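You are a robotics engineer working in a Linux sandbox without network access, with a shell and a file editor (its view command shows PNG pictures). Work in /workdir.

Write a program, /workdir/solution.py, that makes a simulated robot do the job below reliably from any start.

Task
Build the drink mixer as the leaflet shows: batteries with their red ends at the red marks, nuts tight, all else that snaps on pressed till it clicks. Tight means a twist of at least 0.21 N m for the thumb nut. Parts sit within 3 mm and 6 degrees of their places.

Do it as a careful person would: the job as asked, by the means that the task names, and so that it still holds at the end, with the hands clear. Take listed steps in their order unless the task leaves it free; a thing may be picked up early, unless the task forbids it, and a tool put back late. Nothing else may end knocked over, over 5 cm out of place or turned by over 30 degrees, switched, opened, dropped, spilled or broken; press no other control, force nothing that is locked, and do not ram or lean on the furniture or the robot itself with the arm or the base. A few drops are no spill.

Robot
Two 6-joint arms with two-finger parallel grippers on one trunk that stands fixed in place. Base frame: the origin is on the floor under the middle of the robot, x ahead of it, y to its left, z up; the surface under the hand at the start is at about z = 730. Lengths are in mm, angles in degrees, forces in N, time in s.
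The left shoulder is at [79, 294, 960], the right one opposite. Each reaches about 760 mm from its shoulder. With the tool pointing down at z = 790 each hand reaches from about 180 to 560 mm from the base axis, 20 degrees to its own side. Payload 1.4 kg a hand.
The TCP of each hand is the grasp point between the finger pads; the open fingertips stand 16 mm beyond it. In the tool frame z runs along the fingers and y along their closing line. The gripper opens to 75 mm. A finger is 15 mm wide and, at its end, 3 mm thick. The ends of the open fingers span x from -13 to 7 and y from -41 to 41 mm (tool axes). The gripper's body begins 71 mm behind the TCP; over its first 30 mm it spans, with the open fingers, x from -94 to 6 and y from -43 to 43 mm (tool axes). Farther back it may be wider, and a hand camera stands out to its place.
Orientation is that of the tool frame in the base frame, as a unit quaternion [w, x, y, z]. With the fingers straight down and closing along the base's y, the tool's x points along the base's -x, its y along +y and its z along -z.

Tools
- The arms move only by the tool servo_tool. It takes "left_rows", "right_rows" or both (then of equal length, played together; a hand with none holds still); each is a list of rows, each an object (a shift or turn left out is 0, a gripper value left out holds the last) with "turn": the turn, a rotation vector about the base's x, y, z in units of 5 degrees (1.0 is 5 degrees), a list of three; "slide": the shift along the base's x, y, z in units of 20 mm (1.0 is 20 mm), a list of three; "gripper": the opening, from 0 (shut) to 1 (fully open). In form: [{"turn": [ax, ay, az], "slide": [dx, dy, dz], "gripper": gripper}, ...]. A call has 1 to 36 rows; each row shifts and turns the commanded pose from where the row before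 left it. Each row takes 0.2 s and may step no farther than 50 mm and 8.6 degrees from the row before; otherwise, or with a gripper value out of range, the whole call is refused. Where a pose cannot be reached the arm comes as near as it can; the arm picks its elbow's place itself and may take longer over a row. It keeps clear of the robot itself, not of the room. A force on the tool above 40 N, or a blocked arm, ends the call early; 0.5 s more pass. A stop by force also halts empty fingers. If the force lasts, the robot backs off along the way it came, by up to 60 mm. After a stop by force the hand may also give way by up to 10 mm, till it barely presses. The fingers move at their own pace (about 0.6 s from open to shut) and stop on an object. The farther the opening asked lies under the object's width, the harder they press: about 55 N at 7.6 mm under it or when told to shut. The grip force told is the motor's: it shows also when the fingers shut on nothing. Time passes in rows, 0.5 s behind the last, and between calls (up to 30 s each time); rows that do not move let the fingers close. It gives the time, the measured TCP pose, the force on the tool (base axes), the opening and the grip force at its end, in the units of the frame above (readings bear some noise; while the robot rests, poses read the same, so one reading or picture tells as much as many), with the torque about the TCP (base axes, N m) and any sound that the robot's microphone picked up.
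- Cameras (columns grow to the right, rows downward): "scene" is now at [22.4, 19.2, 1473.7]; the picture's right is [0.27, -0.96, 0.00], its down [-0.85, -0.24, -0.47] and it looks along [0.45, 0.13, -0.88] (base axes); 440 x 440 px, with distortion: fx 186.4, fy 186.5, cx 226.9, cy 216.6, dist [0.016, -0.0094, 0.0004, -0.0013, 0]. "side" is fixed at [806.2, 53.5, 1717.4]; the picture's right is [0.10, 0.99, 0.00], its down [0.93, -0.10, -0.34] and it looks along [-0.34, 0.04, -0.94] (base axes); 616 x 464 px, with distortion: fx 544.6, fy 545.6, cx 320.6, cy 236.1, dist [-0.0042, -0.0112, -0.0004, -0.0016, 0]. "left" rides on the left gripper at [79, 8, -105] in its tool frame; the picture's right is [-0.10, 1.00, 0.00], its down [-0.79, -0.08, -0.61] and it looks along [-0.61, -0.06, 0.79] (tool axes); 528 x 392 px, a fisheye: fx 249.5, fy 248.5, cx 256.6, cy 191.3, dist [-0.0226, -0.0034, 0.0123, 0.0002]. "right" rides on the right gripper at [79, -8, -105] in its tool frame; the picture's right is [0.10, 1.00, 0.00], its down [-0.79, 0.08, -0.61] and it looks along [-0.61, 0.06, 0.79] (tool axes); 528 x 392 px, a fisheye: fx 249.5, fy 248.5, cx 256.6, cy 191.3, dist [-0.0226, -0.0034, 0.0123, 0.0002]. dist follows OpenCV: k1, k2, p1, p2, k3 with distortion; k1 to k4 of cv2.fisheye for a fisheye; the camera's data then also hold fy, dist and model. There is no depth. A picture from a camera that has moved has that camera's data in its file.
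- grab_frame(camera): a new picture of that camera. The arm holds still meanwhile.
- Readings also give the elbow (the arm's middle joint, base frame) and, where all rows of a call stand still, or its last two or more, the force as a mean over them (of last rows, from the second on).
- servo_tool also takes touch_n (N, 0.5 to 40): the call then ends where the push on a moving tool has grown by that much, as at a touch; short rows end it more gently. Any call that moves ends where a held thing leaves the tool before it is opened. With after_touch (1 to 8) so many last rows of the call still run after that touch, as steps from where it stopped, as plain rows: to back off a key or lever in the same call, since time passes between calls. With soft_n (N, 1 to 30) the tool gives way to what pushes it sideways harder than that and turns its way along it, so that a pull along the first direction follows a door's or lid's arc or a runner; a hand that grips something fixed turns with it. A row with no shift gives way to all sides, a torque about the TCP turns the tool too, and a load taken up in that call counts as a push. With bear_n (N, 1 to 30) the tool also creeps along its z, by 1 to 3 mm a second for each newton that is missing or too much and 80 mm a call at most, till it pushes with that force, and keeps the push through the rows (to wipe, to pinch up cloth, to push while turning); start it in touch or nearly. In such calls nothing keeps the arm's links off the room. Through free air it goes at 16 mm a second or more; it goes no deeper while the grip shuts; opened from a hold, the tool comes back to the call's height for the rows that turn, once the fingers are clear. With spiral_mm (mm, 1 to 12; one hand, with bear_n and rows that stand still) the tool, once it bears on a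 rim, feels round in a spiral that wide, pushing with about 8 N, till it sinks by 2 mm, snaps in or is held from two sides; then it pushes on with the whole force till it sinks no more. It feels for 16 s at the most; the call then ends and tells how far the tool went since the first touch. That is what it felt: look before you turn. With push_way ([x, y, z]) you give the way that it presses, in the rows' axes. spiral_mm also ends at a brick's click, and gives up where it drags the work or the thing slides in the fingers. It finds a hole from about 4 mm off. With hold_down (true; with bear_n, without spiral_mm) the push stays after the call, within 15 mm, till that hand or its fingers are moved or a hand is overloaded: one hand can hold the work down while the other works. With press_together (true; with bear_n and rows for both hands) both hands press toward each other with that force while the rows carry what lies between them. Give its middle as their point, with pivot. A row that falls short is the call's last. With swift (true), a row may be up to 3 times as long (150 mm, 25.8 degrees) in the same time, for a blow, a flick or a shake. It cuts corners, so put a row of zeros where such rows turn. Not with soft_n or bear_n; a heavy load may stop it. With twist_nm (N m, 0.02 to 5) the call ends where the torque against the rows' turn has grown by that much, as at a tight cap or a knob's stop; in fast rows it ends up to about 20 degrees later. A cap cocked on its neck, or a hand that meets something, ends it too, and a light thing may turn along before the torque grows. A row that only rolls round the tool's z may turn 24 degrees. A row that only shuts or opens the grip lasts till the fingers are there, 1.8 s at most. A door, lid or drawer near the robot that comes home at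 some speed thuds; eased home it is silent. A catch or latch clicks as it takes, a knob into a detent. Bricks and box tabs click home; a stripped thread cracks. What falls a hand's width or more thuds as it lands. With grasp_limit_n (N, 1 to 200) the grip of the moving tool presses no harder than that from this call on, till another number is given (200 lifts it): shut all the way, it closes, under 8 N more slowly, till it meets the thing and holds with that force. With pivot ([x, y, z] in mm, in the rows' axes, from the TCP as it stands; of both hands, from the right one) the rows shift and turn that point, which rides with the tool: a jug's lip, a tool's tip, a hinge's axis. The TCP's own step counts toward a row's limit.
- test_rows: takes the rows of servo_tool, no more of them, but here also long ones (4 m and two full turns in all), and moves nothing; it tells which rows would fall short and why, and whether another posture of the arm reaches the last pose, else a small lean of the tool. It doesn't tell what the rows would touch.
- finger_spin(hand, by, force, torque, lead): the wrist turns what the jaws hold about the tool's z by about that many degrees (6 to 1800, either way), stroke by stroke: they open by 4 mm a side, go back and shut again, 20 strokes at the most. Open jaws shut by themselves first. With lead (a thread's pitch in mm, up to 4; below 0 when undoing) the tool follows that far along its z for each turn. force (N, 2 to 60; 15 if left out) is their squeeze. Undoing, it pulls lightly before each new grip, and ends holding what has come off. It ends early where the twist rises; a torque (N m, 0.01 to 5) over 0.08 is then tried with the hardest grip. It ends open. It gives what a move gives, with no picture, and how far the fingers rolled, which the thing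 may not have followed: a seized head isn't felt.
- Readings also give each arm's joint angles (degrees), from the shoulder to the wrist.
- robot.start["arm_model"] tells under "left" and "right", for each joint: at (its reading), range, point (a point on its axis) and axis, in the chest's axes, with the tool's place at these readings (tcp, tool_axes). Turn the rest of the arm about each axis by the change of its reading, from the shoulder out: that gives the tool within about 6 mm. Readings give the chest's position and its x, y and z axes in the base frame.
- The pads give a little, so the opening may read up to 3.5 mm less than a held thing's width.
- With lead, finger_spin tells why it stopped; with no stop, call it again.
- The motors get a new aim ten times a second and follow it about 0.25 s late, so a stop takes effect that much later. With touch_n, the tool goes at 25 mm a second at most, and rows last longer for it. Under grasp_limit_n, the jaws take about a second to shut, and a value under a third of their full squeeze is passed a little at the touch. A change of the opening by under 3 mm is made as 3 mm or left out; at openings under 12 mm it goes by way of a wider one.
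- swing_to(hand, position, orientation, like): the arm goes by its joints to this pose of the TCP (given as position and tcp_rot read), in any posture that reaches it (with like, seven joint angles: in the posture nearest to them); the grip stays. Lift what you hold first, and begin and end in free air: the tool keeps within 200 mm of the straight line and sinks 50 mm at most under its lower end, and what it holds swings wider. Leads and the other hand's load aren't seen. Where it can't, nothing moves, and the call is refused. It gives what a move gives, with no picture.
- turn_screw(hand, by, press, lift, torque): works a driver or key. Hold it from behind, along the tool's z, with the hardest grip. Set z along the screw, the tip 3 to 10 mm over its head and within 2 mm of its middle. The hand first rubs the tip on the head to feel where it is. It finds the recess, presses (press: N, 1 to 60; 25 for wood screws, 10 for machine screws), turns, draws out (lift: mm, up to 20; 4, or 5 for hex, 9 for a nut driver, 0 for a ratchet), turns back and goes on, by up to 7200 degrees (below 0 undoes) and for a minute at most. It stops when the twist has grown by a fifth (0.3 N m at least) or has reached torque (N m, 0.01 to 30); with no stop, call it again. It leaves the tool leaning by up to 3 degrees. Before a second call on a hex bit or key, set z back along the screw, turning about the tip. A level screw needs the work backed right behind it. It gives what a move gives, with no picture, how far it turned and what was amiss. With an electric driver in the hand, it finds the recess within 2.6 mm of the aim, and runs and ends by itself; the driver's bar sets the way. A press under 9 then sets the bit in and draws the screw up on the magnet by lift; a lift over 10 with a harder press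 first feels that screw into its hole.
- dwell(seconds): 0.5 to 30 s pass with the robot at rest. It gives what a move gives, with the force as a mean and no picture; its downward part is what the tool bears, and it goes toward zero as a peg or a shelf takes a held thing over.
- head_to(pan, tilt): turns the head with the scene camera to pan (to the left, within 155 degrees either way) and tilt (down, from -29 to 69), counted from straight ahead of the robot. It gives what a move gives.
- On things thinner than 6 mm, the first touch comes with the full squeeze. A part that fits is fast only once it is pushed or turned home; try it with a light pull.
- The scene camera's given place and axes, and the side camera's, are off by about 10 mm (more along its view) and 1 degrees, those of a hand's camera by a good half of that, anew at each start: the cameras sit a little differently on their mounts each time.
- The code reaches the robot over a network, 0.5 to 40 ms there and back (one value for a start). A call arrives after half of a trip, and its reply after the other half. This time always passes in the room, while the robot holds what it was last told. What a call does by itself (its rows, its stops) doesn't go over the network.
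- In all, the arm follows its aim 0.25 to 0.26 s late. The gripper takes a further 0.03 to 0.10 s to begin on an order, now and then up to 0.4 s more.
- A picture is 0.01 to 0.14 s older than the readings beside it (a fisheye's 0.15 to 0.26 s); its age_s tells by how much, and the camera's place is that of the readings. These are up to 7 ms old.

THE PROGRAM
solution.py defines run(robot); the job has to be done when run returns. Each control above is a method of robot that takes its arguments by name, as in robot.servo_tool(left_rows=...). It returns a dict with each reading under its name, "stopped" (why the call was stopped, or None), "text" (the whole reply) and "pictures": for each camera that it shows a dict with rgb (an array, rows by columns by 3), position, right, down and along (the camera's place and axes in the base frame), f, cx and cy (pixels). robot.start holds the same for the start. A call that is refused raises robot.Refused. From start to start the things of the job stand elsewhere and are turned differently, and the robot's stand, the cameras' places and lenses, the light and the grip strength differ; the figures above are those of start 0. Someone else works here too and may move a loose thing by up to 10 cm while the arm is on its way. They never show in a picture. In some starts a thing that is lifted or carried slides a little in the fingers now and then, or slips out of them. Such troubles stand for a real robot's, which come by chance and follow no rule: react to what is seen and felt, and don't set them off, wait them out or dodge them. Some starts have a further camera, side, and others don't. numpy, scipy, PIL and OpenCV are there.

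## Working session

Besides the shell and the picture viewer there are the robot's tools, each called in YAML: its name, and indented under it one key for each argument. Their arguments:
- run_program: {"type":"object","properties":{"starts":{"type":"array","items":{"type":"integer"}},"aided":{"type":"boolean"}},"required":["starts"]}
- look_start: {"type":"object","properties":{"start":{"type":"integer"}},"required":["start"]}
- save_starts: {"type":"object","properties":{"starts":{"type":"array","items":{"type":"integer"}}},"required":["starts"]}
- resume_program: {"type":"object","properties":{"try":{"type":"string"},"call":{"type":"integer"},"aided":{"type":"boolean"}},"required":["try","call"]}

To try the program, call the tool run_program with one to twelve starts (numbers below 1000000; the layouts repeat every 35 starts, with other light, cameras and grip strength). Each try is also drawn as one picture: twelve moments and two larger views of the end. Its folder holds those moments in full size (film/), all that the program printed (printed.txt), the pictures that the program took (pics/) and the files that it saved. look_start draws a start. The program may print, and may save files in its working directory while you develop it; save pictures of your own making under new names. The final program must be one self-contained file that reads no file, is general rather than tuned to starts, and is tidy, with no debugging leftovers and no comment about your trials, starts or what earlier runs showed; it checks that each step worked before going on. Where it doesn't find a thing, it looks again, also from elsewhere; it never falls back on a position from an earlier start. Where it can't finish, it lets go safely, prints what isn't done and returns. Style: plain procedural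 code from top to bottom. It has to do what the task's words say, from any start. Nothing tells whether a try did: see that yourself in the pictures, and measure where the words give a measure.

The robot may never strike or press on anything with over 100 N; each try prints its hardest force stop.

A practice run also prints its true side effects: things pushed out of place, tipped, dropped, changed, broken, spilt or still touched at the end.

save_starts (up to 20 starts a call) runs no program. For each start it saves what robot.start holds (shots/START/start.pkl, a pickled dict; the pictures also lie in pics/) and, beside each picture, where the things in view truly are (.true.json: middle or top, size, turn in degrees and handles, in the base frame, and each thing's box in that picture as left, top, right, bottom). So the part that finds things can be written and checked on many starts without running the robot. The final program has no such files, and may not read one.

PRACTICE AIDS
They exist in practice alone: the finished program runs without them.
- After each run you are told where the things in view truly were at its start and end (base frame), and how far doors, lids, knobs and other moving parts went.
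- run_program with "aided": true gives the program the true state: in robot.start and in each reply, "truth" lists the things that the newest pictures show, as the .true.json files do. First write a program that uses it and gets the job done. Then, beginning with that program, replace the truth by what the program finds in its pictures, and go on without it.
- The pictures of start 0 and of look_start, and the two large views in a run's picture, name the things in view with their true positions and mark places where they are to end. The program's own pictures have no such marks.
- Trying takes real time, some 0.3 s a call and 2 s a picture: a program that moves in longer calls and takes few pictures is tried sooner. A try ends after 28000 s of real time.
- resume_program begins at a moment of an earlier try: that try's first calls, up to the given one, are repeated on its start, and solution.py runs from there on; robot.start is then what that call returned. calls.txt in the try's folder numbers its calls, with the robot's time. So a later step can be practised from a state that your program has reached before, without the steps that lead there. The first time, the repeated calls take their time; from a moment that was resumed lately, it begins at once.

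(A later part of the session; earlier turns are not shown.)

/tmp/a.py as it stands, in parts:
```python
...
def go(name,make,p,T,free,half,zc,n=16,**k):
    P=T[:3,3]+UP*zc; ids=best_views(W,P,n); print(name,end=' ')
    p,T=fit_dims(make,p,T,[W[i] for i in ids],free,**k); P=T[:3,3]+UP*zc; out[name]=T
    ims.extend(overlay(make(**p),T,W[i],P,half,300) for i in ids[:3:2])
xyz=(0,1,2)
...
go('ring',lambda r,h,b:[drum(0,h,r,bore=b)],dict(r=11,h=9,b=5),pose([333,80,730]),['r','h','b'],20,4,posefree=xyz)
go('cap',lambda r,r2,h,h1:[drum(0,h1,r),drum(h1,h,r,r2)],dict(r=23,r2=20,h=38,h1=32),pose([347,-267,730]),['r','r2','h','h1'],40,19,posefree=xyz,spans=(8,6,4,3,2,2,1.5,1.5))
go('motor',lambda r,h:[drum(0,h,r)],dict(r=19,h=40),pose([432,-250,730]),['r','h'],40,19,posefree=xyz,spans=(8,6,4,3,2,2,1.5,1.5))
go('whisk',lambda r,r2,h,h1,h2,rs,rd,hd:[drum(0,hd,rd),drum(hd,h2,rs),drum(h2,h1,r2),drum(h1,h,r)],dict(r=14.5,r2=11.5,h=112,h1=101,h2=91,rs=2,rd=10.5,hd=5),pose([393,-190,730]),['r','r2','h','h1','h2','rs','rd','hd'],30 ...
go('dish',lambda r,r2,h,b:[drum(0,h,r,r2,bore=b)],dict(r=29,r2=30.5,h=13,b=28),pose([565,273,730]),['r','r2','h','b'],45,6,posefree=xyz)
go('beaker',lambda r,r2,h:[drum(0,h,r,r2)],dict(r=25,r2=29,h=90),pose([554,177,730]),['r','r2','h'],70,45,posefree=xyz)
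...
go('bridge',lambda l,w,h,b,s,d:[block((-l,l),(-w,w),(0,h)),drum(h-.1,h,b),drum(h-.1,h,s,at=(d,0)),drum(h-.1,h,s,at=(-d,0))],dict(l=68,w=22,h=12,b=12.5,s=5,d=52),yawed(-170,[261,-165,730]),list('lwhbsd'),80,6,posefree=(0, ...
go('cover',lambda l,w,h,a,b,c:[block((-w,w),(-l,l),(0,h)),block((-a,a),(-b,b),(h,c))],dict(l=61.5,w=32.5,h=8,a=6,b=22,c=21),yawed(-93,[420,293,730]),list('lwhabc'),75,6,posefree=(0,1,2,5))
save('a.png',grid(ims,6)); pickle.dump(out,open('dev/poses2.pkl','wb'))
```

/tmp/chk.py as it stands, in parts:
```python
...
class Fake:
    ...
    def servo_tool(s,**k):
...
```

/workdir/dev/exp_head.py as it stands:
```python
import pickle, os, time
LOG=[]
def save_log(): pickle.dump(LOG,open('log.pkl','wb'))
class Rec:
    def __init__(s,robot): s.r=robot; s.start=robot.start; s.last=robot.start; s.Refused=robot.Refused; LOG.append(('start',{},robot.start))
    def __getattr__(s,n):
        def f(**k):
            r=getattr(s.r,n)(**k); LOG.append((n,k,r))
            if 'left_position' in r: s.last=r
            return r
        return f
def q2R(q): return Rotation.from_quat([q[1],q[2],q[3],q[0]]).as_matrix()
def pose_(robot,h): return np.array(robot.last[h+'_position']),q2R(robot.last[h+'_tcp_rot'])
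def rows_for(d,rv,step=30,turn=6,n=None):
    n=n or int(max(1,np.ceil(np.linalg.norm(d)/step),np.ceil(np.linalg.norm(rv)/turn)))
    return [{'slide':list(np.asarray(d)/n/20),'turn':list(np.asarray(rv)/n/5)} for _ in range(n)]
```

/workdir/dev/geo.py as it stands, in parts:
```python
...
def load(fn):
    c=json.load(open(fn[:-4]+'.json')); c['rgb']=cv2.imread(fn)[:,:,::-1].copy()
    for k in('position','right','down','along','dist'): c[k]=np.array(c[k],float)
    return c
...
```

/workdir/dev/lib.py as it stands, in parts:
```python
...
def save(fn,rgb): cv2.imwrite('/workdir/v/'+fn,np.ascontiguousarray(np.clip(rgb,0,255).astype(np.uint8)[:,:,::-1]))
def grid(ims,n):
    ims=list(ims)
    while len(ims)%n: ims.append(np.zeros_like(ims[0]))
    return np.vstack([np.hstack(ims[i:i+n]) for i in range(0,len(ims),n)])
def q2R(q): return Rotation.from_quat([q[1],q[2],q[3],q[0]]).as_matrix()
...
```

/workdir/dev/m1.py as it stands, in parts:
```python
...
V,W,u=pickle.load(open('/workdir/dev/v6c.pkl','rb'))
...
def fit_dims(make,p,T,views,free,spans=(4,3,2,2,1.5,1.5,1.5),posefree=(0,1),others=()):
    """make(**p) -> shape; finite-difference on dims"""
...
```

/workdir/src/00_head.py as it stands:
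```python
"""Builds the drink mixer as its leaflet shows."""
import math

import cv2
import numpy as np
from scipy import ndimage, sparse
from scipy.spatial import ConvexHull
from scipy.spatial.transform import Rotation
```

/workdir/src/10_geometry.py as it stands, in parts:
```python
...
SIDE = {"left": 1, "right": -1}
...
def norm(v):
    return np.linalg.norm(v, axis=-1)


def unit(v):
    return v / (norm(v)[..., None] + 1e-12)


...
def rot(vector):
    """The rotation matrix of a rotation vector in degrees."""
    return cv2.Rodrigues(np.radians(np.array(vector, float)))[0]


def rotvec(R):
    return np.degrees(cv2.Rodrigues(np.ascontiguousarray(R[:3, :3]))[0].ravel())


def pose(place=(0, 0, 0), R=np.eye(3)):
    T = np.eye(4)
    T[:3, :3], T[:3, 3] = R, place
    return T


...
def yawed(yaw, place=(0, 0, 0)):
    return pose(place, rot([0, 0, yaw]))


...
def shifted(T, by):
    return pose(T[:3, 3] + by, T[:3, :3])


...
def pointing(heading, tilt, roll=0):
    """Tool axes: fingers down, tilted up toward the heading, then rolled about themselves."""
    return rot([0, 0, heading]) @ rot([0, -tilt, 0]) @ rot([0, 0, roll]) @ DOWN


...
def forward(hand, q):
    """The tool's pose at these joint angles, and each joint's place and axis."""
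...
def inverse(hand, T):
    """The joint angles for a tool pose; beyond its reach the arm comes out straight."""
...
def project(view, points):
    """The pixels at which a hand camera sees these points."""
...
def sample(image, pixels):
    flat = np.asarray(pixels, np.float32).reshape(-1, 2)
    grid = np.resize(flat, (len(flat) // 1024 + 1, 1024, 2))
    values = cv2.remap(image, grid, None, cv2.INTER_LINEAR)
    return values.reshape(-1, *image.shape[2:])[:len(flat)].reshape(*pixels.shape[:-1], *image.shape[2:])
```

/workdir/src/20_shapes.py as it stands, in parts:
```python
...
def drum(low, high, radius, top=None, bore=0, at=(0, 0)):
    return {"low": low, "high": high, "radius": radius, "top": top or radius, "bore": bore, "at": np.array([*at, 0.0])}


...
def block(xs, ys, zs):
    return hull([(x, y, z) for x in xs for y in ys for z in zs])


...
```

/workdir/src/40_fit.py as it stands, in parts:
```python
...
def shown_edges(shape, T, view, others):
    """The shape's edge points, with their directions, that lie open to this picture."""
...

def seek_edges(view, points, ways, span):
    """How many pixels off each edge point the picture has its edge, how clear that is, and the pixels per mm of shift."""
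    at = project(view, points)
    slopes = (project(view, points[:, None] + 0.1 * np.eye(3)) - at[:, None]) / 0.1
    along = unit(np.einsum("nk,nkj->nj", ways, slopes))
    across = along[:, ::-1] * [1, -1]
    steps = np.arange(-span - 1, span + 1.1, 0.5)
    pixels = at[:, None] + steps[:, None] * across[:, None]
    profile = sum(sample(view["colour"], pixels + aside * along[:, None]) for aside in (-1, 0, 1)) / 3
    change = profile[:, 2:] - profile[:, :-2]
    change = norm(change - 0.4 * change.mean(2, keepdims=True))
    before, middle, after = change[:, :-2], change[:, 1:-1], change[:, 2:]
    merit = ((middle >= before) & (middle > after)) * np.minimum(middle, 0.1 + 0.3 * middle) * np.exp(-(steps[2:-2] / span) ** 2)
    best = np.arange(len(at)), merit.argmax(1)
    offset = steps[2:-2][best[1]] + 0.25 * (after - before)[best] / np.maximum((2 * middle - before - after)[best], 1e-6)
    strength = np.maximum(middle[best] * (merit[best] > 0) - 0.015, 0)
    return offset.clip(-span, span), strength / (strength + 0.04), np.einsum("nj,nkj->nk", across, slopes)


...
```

View /workdir/v/a.png

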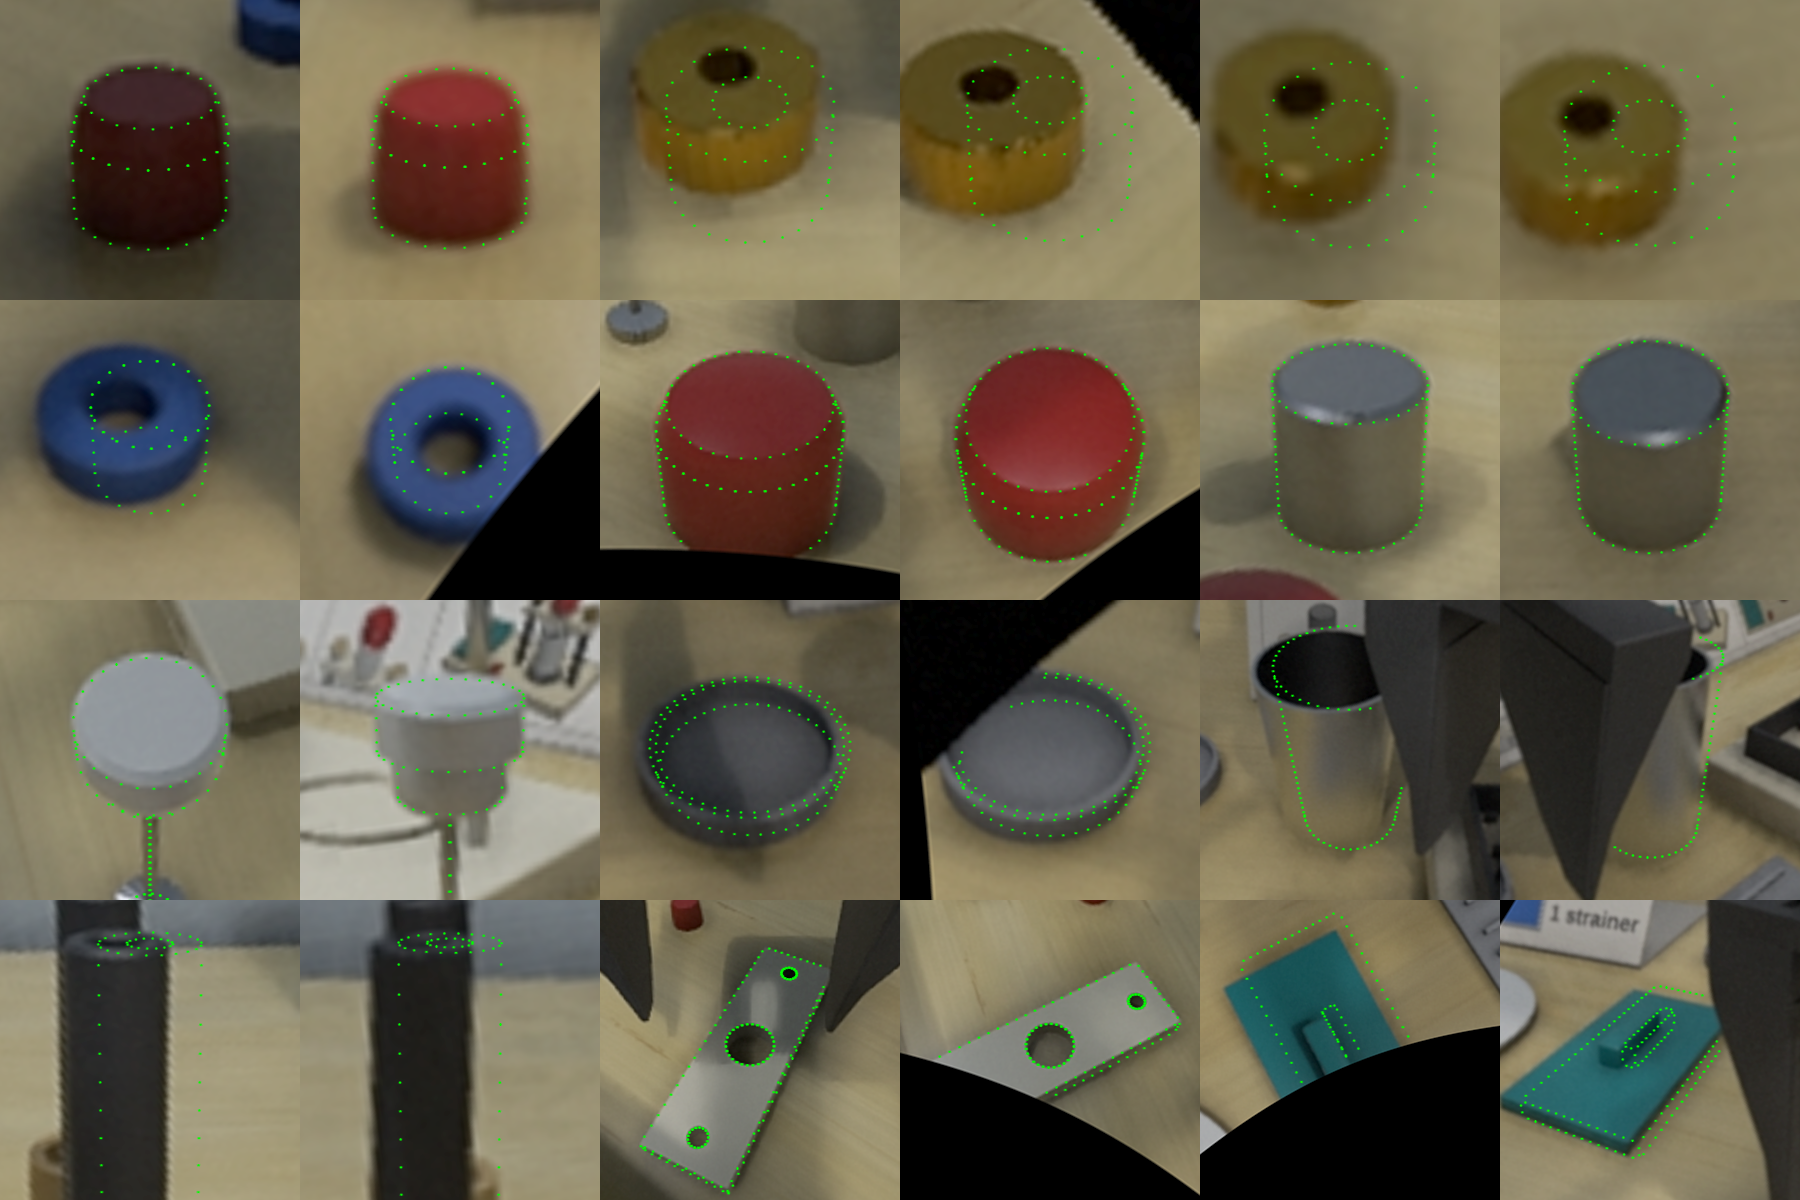

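```bash
cd /workdir; python3 - <<'EOF'
s=open('src/40_fit.py').read()
a=s.index('def seek_edges'); b=s.index('    steps = np.arange')
s=s[:a]+'''def edge_pixels(view, points, ways):
    """Each edge point's pixel, the edge's direction and normal there, and the pixel's move per mm along each axis."""
    at = project(view, points)
    slopes = (project(view, points[:, None] + 0.1 * np.eye(3)) - at[:, None]) / 0.1
    along = unit(np.einsum("nk,nkj->nj", ways, slopes))
    return at, along, along[:, ::-1] * [1, -1], slopes


def contrast(change):
    """How strong a change of colour is; a mere change of brightness, as at a shadow, counts less."""
    return norm(change - 0.4 * change.mean(-1, keepdims=True))


def slide_onto(shape, T, views, radius, others=()):
    """The level shift, within the radius, at which the shape's edges meet the most contrast."""
    steps = np.arange(-radius, radius + 0.1, 1.0)
    shifts = np.stack(np.meshgrid(steps, steps, [0], indexing="ij"), -1).reshape(-1, 3)
    merit = np.zeros(len(shifts))
    for view in views:
        points, ways = shown_edges(shape, T, view, [*others, *view["hands"]])
        if len(points):
            every = len(points) // 80 + 1
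            at, _, across, slopes = edge_pixels(view, points[::every], ways[::every])
            pixels, across = at[:, None] + shifts @ slopes, across[:, None] * 0.8
            strength = contrast(sample(view["colour"], pixels + across) - sample(view["colour"], pixels - across))
            merit += (strength / (strength + 0.12)).sum(0)
    return shifted(T, shifts[merit.argmax()])


def seek_edges(view, points, ways, span):
    """How many pixels off each edge point the picture has its edge, how clear that is, and the pixels per mm of shift."""
    at, along, across, slopes = edge_pixels(view, points, ways)
'''+s[b:]
s=s.replace('''    change = profile[:, 2:] - profile[:, :-2]
    change = norm(change - 0.4 * change.mean(2, keepdims=True))
''','''    change = contrast(profile[:, 2:] - profile[:, :-2])
''')
open('src/40_fit.py','w').write(s)
s=open('/tmp/a.py').read()
s=s.replace("    p,T=fit_dims(make,p,T,","    T=slide_onto(make(**p),T,[W[i] for i in ids],12); k.pop('spans',0)\n    p,T=fit_dims(make,p,T,").replace("(make,p,T,[W[i] for i in ids],free,**k)","(make,p,T,[W[i] for i in ids],free,spans=(2.5,2,2,1.5,1.5,1.5),**k)")
s=s.replace("dict(r=29,r2=30.5,h=13,b=28)","dict(r=30,r2=30.5,h=13,b=27.5)").replace("-170","-168.4").replace('yawed(-93','yawed(-91.5').replace("'rs','rd','hd'","'rd','hd'").replace("r=23,r2=20,h=38,h1=32","r=24,r2=21,h=36,h1=28").replace("r=19,h=40","r=20,h=40")
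s=s.replace("save('a.png'","""go('base',lambda l,w,h,x0,x1,bw,bh,p1,p2,pr,ph,sx,sy,sh,rr,rh,rx:[block((-l,l),(-w,w),(0,h)),block((x0,x1),(-bw,bw),(h,bh)),drum(h,ph,pr,at=(p1,0)),drum(h,ph,pr,at=(p2,0)),drum(h,sh,3.01,at=(sx,sy)),drum(h,rh,rr,bore=rr-2,at=(rx,0))],dict(l=130,w=72,h=24,x0=-122,x1=-65,bw=57,bh=41,p1=-11,p2=97,pr=4,ph=170,sx=-33,sy=-48,sh=33,rr=34,rh=27,rx=43),yawed(-84.5,[493,-1,730]),'l w h x0 x1 bw bh p1 p2 pr ph sx sy sh rr rh rx'.split(),170,50,n=50,posefree=(0,1,2,5))
save('a.png'""").replace("grid(ims,6)","grid(ims,7)").replace("half,300)","half,260)")
open('/tmp/a.py','w').write(s)
EOF
python3 /tmp/a.py
```

```text
knob {'r': '10.4(0.1)', 'r2': '8.6(0.1)', 'h': '17.0(0.2)'} [327.23 -60.18 729.46] 0.0 match 0.54
nut {'r': '13.6(0.1)', 'h': '12.7(0.3)', 'b': '4.0(0.1)'} [ 315.76 -348.23  731.06] 0.0 match 0.62
nut2 {'r': '13.6(0.1)', 'h': '12.6(0.3)', 'b': '3.8(0.1)'} [ 560.63 -189.08  731.03] 0.0 match 0.70
ring {'r': '10.6(0.1)', 'h': '7.2(0.3)', 'b': '4.4(0.1)'} [332.48  85.6  730.16] 0.0 match 0.70
cap {'r': '24.2(0.1)', 'r2': '21.0(0.1)', 'h': '36.0(0.3)', 'h1': '28.0(0.4)'} [ 349.24 -262.92  730.33] 0.0 match 0.55
motor {'r': '19.8(0.1)', 'h': '40.2(0.2)'} [ 437.53 -247.52  730.11] 0.0 match 0.63
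whisk {'r': '14.9(0.0)', 'r2': '11.4(0.2)', 'h': '108.9(0.3)', 'h1': '98.5(0.3)', 'h2': '89.0(0.4)', 'rd': '10.5(0.1)', 'hd': '5.1(0.3)'} [ 396.97 -183.33  731.71] 0.0 match 0.62
dish {'r': '30.4(0.1)', 'r2': '29.9(0.1)', 'h': '9.7(0.2)', 'b': '29.9(0.1)'} [559.75 284.08 731.75] 0.0 match 0.56
beaker {'r': '26.3(0.2)', 'r2': '27.4(0.1)', 'h': '87.2(0.4)'} [550.85 187.47 732.6 ] 0.0 match 0.43
sleeve {'r': '8.7(0.0)', 'h': '111.9(0.3)', 'b': '4.2(0.1)'} [ 431.6  -335.47  739.18] 0.0 match 0.67
bridge {'l': '67.7(0.1)', 'w': '21.8(0.1)', 'h': '12.2(0.2)', 'b': '12.5(0.1)', 's': '4.6(0.1)', 'd': '53.9(0.1)'} [ 265.48 -161.72  730.32] -168.4 match 0.71
cover {'l': '61.0(0.1)', 'w': '32.2(0.1)', 'h': '6.8(0.3)', 'a': '5.6(0.1)', 'b': '21.2(0.2)', 'c': '19.3(0.4)'} [414.33 301.75 730.  ] -91.6 match 0.61
base {'l': '128.3(0.1)', 'w': '71.7(0.1)', 'h': '19.2(0.2)', 'x0': '-122.1(0.1)', 'x1': '-65.8(0.1)', 'bw': '56.9(0.1)', 'bh': '38.3(0.2)', 'p1': '-11.7(0.1)', 'p2': '96.4(0.1)', 'pr': '3.7(0.0)', 'ph': '165.1(0.2)', 'sx': '-33.8(0.1)', 'sy': '-49.6(0.1)', 'sh': '28.0(0.2)', 'rr': '34.7(0.0)', 'rh': '23.1(0.2)', 'rx': '42.1(0.1)'} [494.17  -1.38 734.11] -84.8 match 0.52
```

View /workdir/v/a.png

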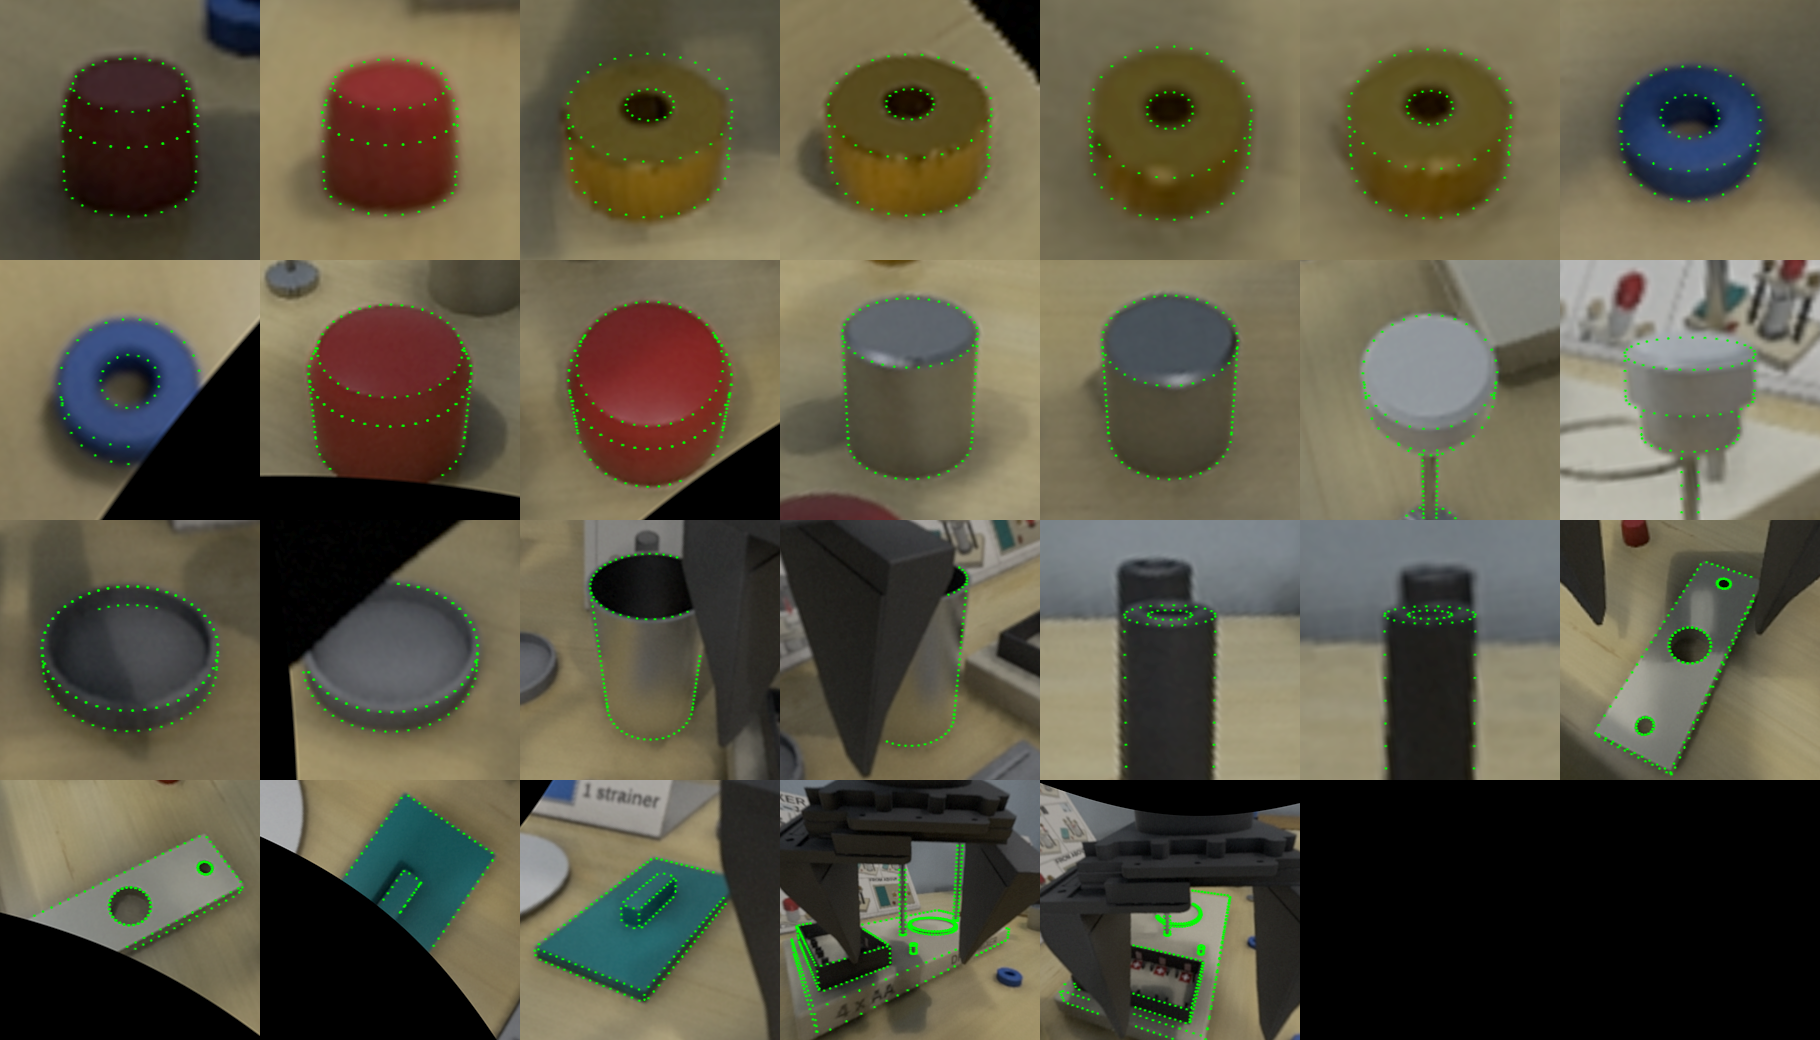

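```bash
cd /workdir
cat > /tmp/a.py <<'EOF'
exec(open('/workdir/dev/lib.py').read())
rowsall={h:[] for h in SIDE}
for fn in('runs/006_start2/log.pkl','runs/003_start1/log.pkl'):
  L=pickle.load(open(fn,'rb')); r=L[0][2]
  cmd={h:pose(r[h+'_position'],q2R(r[h+'_tcp_rot'])) for h in SIDE}; prevq={h:inverse(h,cmd[h]) for h in SIDE}; ok={h:True for h in SIDE}
  for n,k,r in L[1:]:
    if n!='servo_tool': continue
    for h in SIDE:
        if h+'_rows' not in k: continue
        qs=[]
        for row in k[h+'_rows']:
            cmd[h]=pose(cmd[h][:3,3]+20*np.array(row.get('slide',[0,0,0])),rot(5*np.array(row.get('turn',[0,0,0])))@cmd[h][:3,:3]); qs.append(inverse(h,cmd[h]))
        if r['stopped'] or 'short' in r['text']: ok[h]=False; print(fn,h,r['text'][:300])
        T=pose(r[h+'_position'],q2R(r[h+'_tcp_rot'])); q=inverse(h,T); qj=np.delete(r[h+'_joint angles'],2)
        _,pl,ax=forward(h,q); tau=(np.cross(ax,T[:3,3]-pl)@np.array(r[h+'_wrist_force']))/1000+ax@np.array(r[h+'_torque'])
        if ok[h]: rowsall[h].append((fn,qs[-1]-q,tau,qs[-1]-(qs[-4] if len(qs)>3 else prevq[h]),q-qj,T[:3,3]-cmd[h][:3,3]))
        prevq[h]=qs[-1]
for x in rowsall['left'][:22]: print(x[1],x[2],np.sign(x[3]).astype(int),x[5])
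print(rowsall['left'][3][4])
for fn in('runs/006_start2/log.pkl','runs/003_start1/log.pkl'):
 for h in SIDE:
  R=[x for x in rowsall[h] if x[0]==fn]
  if len(R)<5: continue
  lag=np.array([x[1] for x in R]); tau=np.array([x[2] for x in R]); sg=np.sign([x[3] for x in R]); print(fn,h,len(R))
  for j in range(6):
    k=np.abs([x[3][j] for x in R])>1
    A=np.c_[np.ones(k.sum()),sg[k,j]]; p=np.linalg.lstsq(A,lag[k,j],rcond=None)[0]; p2=np.linalg.lstsq(A,tau[k,j],rcond=None)[0]; p3=np.polyfit(lag[:,j],tau[:,j],1)
    print(j,'lag',p,np.std(A@p-lag[k,j]).round(3),'tau',p2,np.std(A@p2-tau[k,j]).round(3),'K Nm/rad',np.degrees(p3[0]).round(1),np.std(np.polyval(p3,lag[:,j])-tau[:,j]).round(3))
EOF
python3 /tmp/a.py
```

```text
runs/006_start2/log.pkl right t: 207.2
left_position: [229.9, 428.8, 981.9]
left_tcp_rot: [0.003, -0.262, 0.965, 0.002]
left_wrist_force: [-1.0, -0.4, -0.8]
left_torque: [0.07, 0.0, -0.01]
left_gripper_width: 75.0
left_finger_force: 0.1
left_joint angles: [-36.0, -3.7, 0.0, 107.6, 75.6, 90.0, -5.6]
left_elbow: [62.0, 302.2, 1223
runs/006_start2/log.pkl right t: 208.0
left_position: [229.9, 428.8, 981.9]
left_tcp_rot: [0.004, -0.262, 0.965, 0.002]
left_wrist_force: [-0.8, -0.5, -0.2]
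left_torque: [-0.01, 0.03, 0.06]
left_gripper_width: 75.0
left_finger_force: 0.1
left_joint angles: [-36.0, -3.7, 0.0, 107.6, 75.6, 90.0, -5.6]
left_elbow: [62.0, 302.2, 122Traceback (most recent call last):
  File "/tmp/a.py", line 4, in <module>
    L=pickle.load(open(fn,'rb')); r=L[0][2]
                  ~~~~^^^^^^^^^
FileNotFoundError: [Errno 2] No such file or directory: 'runs/003_start1/log.pkl'
```

```bash
cd /workdir; sed -i "s#,'runs/003_start1/log.pkl')#,)#g; s/r\['text'\]\[:300\]/r['stopped'],[l for l in r['text'].split('\\\\n') if 'short' in l]/" /tmp/a.py; python3 /tmp/a.py
```

```text
runs/006_start2/log.pkl right None ["right hand out of reach, approached as far as the arm can: row 5 (row 5: the arm would meet the robot's body; short by 4.0 mm and 1.0 degrees)"]
runs/006_start2/log.pkl right None ["right hand out of reach, approached as far as the arm can: row 1 (row 1: the arm would meet the robot's body; short by 11.0 mm and 5.0 degrees)"]
[ 0.44  0.48 -0.64 -0.08 -0.34  0.32] [-0.09  0.18  0.59  0.28  0.08  0.  ] [-1  1 -1 -1 -1 -1] [-4.3  0.4 -0.6]
[-0.21  0.55 -0.22 -0.06 -0.13 -0.5 ] [ 0.01 -0.02 -0.09 -0.06 -0.03  0.03] [ 1  1  1 -1 -1  1] [-1.1 -0.9  1.1]
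[-0.05  0.17 -0.51  0.46 -0.58 -0.6 ] [-0.06  0.3   0.64  0.34  0.03  0.03] [-1  1 -1 -1 -1 -1] [-1.1  0.6 -1.2]
[ 0.06  0.19  0.13 -0.55  0.09 -0.07] [-0.24 -0.24 -0.2   0.    0.05  0.03] [ 1  1 -1 -1  1  1] [-1.6 -0.5  1.5]
[-0.    0.33 -0.33 -0.08 -0.06 -0.42] [ 0.11 -0.13  0.3   0.33 -0.09  0.01] [ 1  1 -1 -1  1 -1] [-1.8 -0.   0.3]
[ 0.21  0.14 -0.04  0.19  0.12 -0.41] [-0.13  0.12  0.31  0.18 -0.02  0.04] [ 1  1 -1  1  1 -1] [0.5 0.6 0.5]
[ 0.36 -0.5   0.16 -0.03 -0.03  0.41] [ 0.02 -0.14 -0.51 -0.29 -0.06  0.05] [-1 -1  1 -1 -1  1] [ 0.9  1.7 -1.5]
[ 0.47  0.47 -0.42 -0.26 -0.16 -0.09] [ 0.06  0.08  0.21  0.15 -0.02 -0.01] [ 1  1 -1 -1 -1 -1] [-1.1  4.7  0.8]
[ 0.04 -0.35  0.98 -0.7  -0.01 -0.7 ] [-0.27  0.89  0.91  0.47  0.02  0.1 ] [ 1  1 -1  1  1 -1] [ 0.2 -0.3  1.6]
[ 0.24 -1.11  1.27 -0.67 -0.21  0.12] [-0.13 -0.23 -0.63 -0.51  0.06 -0.  ] [ 1 -1  1 -1 -1  1] [ 3.2  0.1 -2. ]
[ 0.23 -0.3  -0.02  0.11 -0.02 -0.47] [-0.04 -0.21 -0.25 -0.01 -0.    0.05] [ 1 -1  1  1  1 -1] [ 0.7  0.4 -1.5]
[-0.   -0.55  0.32 -0.11  0.18  0.28] [-0.22 -0.03 -0.5  -0.45  0.09  0.01] [-1 -1  1 -1  1  1] [ 0.8 -0.8 -1.3]
[ 0.16 -0.12 -0.06  0.04 -0.08  0.54] [-0.27  0.57  0.99  0.51  0.26 -0.11] [-1  1 -1  1 -1  1] [-0.7  1.2 -1. ]
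[ 0.03 -0.21  0.05  0.34  0.14 -0.08] [ 0.12  0.07 -0.33 -0.4  -0.09  0.04] [-1 -1  1  1  1 -1] [ 1.6  0.7 -0.8]
[ 0.53 -0.44  1.13 -0.41 -0.3   0.06] [-0.12  0.17  0.54  0.32  0.14 -0.08] [0 0 0 0 0 0] [5.  1.4 2. ]
[ 0.52 -1.01  1.53 -0.8  -0.29  0.29] [-0.08  0.43  0.   -0.34  0.09 -0.01] [0 0 0 0 0 0] [5.1 1.4 1.1]
[ 0.55 -0.8   1.   -0.63 -0.22  0.56] [-0.27 -0.07 -0.26 -0.17  0.17 -0.  ] [0 0 0 0 0 0] [3.5 2.4 0.2]
[ 0.42 -0.61  0.66 -0.67 -0.23  0.2 ] [-0.17  0.24  0.13 -0.08  0.09 -0.01] [0 0 0 0 0 0] [1.6 2.4 0. ]
[ 0.42 -0.36  0.59 -0.56 -0.11  0.08] [ 0.07  0.04  0.1   0.04 -0.02  0.02] [0 0 0 0 0 0] [1.6 1.9 0.8]
[ 0.58 -0.1   0.63 -0.55  0.1   0.36] [ 0.28  0.06  0.18  0.11 -0.17  0.02] [0 0 0 0 0 0] [2.1 2.1 2.2]
[ 0.24  0.01 -0.06  0.34 -0.23  0.11] [ 0.06  0.03  0.27  0.17 -0.01 -0.01] [-1  1 -1  1 -1 -1] [-0.   2.  -0.4]
[ 0.61  0.44 -0.13 -0.56 -0.26 -0.11] [ 0.04  0.02  0.29  0.18 -0.01  0.04] [ 1  1 -1 -1 -1 -1] [1.1 4.5 0.4]
[0.04 0.05 0.03 0.07 0.04 0.09]
runs/006_start2/log.pkl left 47
0 lag [0.34 0.17] 0.302 tau [ 0.03 -0.1 ] 0.236 K Nm/rad -7.0 0.22
1 lag [-0.27  0.34] 0.361 tau [0.06 0.16] 0.272 K Nm/rad 2.1 0.288
2 lag [0.54 0.23] 0.57 tau [ 0.12 -0.35] 0.424 K Nm/rad -2.9 0.503
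3 lag [-0.43  0.07] 0.459 tau [0.11 0.13] 0.294 K Nm/rad 3.9 0.315
4 lag [0.06 0.44] 0.237 tau [-0.    0.02] 0.08 K Nm/rad 0.2 0.096
5 lag [0.09 0.25] 0.267 tau [ 0.01 -0.03] 0.045 K Nm/rad -2.7 0.045
runs/006_start2/log.pkl right 30
0 lag [-0.01  0.2 ] 0.188 tau [ 0.03 -0.11] 0.155 K Nm/rad 3.7 0.171
1 lag [-0.09  0.17] 0.252 tau [-0.02  0.17] 0.239 K Nm/rad 1.6 0.241
2 lag [0.72 0.01] 0.333 tau [ 0.09 -0.4 ] 0.275 K Nm/rad -17.7 0.441
3 lag [-0.87  0.22] 0.309 tau [0.02 0.01] 0.373 K Nm/rad 2.9 0.308
4 lag [-0.25  0.25] 0.0 tau [-0.05  0.05] 0.0 K Nm/rad 4.7 0.096
5 lag [0.15 0.24] 0.211 tau [-0.   -0.05] 0.045 K Nm/rad -4.7 0.047
```

```bash
cd /workdir; cat > dev/e3.py <<'EOF'
def run(robot):
    robot=Rec(robot)
    print(os.path.exists('/workdir/dev/v6c.pkl'), os.getcwd())
    def mv(h,p,R,g=None,**k):
        p0,R0=pose_(robot,h); rows=rows_for(np.array(p)-p0,rotvec(R@R0.T))+[{},{}]
        if g is not None: rows[0]['gripper']=g; rows+=[{},{}]
        r=robot.servo_tool(**{h+'_rows':rows},**k)
        if r['stopped']: print(r['text'])
    def st(h,d,n=1,still=1,**k): return robot.servo_tool(**{h+'_rows':[{'slide':list(np.array(d)/20/n)}]*n+[{}]*still},**k)
    try:
        mv('right',[230,-430,980],pointing(-30,0))
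        mv('left',[560,150,960],pointing(-15,35))
        for ax in np.eye(3):
            for s in [1]*7+[-1]*9+[1]*4: st('left',ax*s)
        robot.dwell(seconds=3); robot.dwell(seconds=10)
        mv('left',[400,180,900],pointing(-15,10),0)
        mv('left',[400,180,770],pointing(-15,10))
        r=st('left',[0,0,-50],10,0,touch_n=4); print(r['text'])
        for s in [-2]*7+[2]*11: st('left',[0,0,s],1,2)
        r=robot.servo_tool(left_rows=[{}]*10,bear_n=10); print(r['text'])
        r=robot.servo_tool(left_rows=[{}]*10,bear_n=20,push_way=[0,0,-1]); print(r['text'])
        st('left',[0,0,100],5)
        for z in (760,800,850,900):
          for y in (300,100,450):
            for t in (0,40):
              p0,R0=pose_(robot,'left'); R=pointing(0,t)
              rows=[{'slide':list((np.array([400,y,z])-p0)/20),'turn':list(rotvec(R@R0.T)/5)}]+[{'slide':[-.5,0,0]}]*30
              r=robot.test_rows(left_rows=rows); print(z,y,t,r['text'][:170].replace('\n',' '))
    finally: save_log()
EOF
cat src/00_head.py src/10_geometry.py dev/exp_head.py dev/e3.py > solution.py
```

```text
(no output)
```

run_program:
  starts: [2]

```text
start 2: the program ran to its end; ended at 108 s after 112 calls; force stops 0; side effects: none; picture: runs/007_start2/film.png
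truly, at the start (base frame, mm): mixer base middle [496.0, -7.0, 815.0], turned -86.0 degrees; drip dish middle [569.0, 269.0, 736.0], turned 79.0 degrees; steel beaker middle [557.0, 173.0, 775.0], turned -90.0 degrees; motor bridge middle [263.0, -169.0, 736.0], turned -170.0 degrees; post sleeve middle [425.0, -347.0, 795.0], turned -90.0 degrees; buffer ring middle [336.0, 77.0, 734.0], turned 124.0 degrees; post sleeve middle [475.0, -347.0, 795.0], turned -90.0 degrees; buffer ring middle [382.0, -53.0, 734.0], turned 85.0 degrees; whisk middle [394.0, -194.0, 786.0], turned -14.0 degrees; mixer battery middle [247.0, 225.0, 737.0], turned -126.0 degrees; mixer battery middle [214.0, 32.0, 737.0], turned 16.0 degrees; mixer battery middle [271.0, -33.0, 737.0], turned 19.0 degrees; mixer battery middle [297.0, 139.0, 737.0], turned -133.0 degrees; thumb nut middle [309.0, -357.0, 737.0], turned -34.0 degrees; thumb nut middle [558.0, -204.0, 737.0], turned -5.0 degrees; battery cover middle [424.0, 290.0, 740.0], turned -93.0 degrees
truly, at the end (base frame, mm): mixer base middle [496.0, -7.0, 815.0], turned -86.0 degrees; drip dish middle [569.0, 269.0, 736.0], turned 79.0 degrees; steel beaker middle [557.0, 173.0, 775.0], turned -90.0 degrees; motor bridge middle [263.0, -169.0, 736.0], turned -170.0 degrees; post sleeve middle [425.0, -347.0, 795.0], turned -90.0 degrees; buffer ring middle [336.0, 77.0, 734.0], turned 124.0 degrees; post sleeve middle [475.0, -347.0, 795.0], turned -90.0 degrees; buffer ring middle [382.0, -53.0, 734.0], turned 85.0 degrees; whisk middle [394.0, -194.0, 786.0], turned -14.0 degrees; mixer battery middle [247.0, 225.0, 737.0], turned -126.0 degrees; mixer battery middle [214.0, 32.0, 737.0], turned 16.0 degrees; mixer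 battery middle [271.0, -33.0, 737.0], turned 19.0 degrees; mixer battery middle [297.0, 139.0, 737.0], turned -133.0 degrees; thumb nut middle [309.0, -357.0, 737.0], turned -34.0 degrees; thumb nut middle [558.0, -204.0, 737.0], turned -5.0 degrees; battery cover middle [424.0, 290.0, 740.0], turned -93.0 degrees
23, 24, 25, 26, 27, 28, 29, 30, 31 (row 20: the arm would meet the robot's body; short by 9.0 mm and 0.0 degrees; no clear pos
800 300 0 left hand would fall short: row 20, 21, 22, 23, 24, 25, 26, 27, 28, 29, 30, 31 (row 20: the arm would meet the robot's body; short by 9.0 mm and 0.0 degrees; no clear pos
800 300 40 left hand would fall short: row 10, 11, 12, 13, 14, 15, 16, 17, 18, 19, 20, 21, 22, 23, 24, 25, 26, 27, 28, 29, 30, 31 (row 10: the arm would meet the robot's body; short
800 100 0 left hand would fall short: row 25, 26, 27, 28, 29, 30, 31 (row 25: the arm would meet the robot's body; short by 9.0 mm and 0.0 degrees; no clear posture reaches the las
800 100 40 left hand would fall short: row 10, 11, 12, 13, 14, 15, 16, 17, 18, 19, 20, 21, 22, 23, 24, 25, 26, 27, 28, 29, 30, 31 (row 10: the arm would meet the robot's body; short
800 450 0 left hand would fall short: row 25, 26, 27, 28, 29, 30, 31 (row 25: the arm would meet the robot's body; short by 10.0 mm and 0.0 degrees; no clear posture reaches the la
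800 450 40 left hand would fall short: row 20, 21, 22, 23, 24, 25, 26, 27, 28, 29, 30, 31 (row 20: the arm would meet the robot's body; short by 5.0 mm and 0.0 degrees; no clear pos
850 300 0 left hand would fall short: row 19, 20, 21, 22, 23, 24, 25, 26, 27, 28, 29, 30, 31 (row 19: the arm would meet the robot's body; short by 6.0 mm and 0.0 degrees; no clear
850 300 40 left hand would fall short: row 16, 17, 18, 19, 20, 21, 22, 23, 24, 25, 26, 27, 28, 29, 30, 31 (row 16: the arm would meet the robot's body; short by 8.0 mm and 0.0 degre
850 100 0 left hand would fall short: row 25, 26, 27, 28, 29, 30, 31 (row 25: the arm would meet the robot's body; short by 9.0 mm and 0.0 degrees; no clear posture reaches the las
850 100 40 left hand would fall short: row 25, 26, 27, 28, 29, 30, 31 (row 25: the arm would meet the robot's body; short by 12.0 mm and 0.0 degrees; no clear posture reaches the la
850 450 0 every row is in reach
850 450 40 every row is in reach
900 300 0 left hand would fall short: row 21, 22, 23, 24, 25, 26, 27, 28, 29, 30, 31 (row 21: the arm would meet the robot's body; short by 10.0 mm and 0.0 degrees; no clear postur
900 300 40 left hand would fall short: row 14, 15, 16, 17, 18, 19, 20, 21, 22, 23, 24, 25, 26, 27, 28, 29, 30, 31 (row 14: the arm would meet the robot's body; short by 13.0 mm and 
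900 100 0 every row is in reach
900 100 40 every row is in reach
900 450 0 every row is in reach
900 450 40 every row is in reach
```

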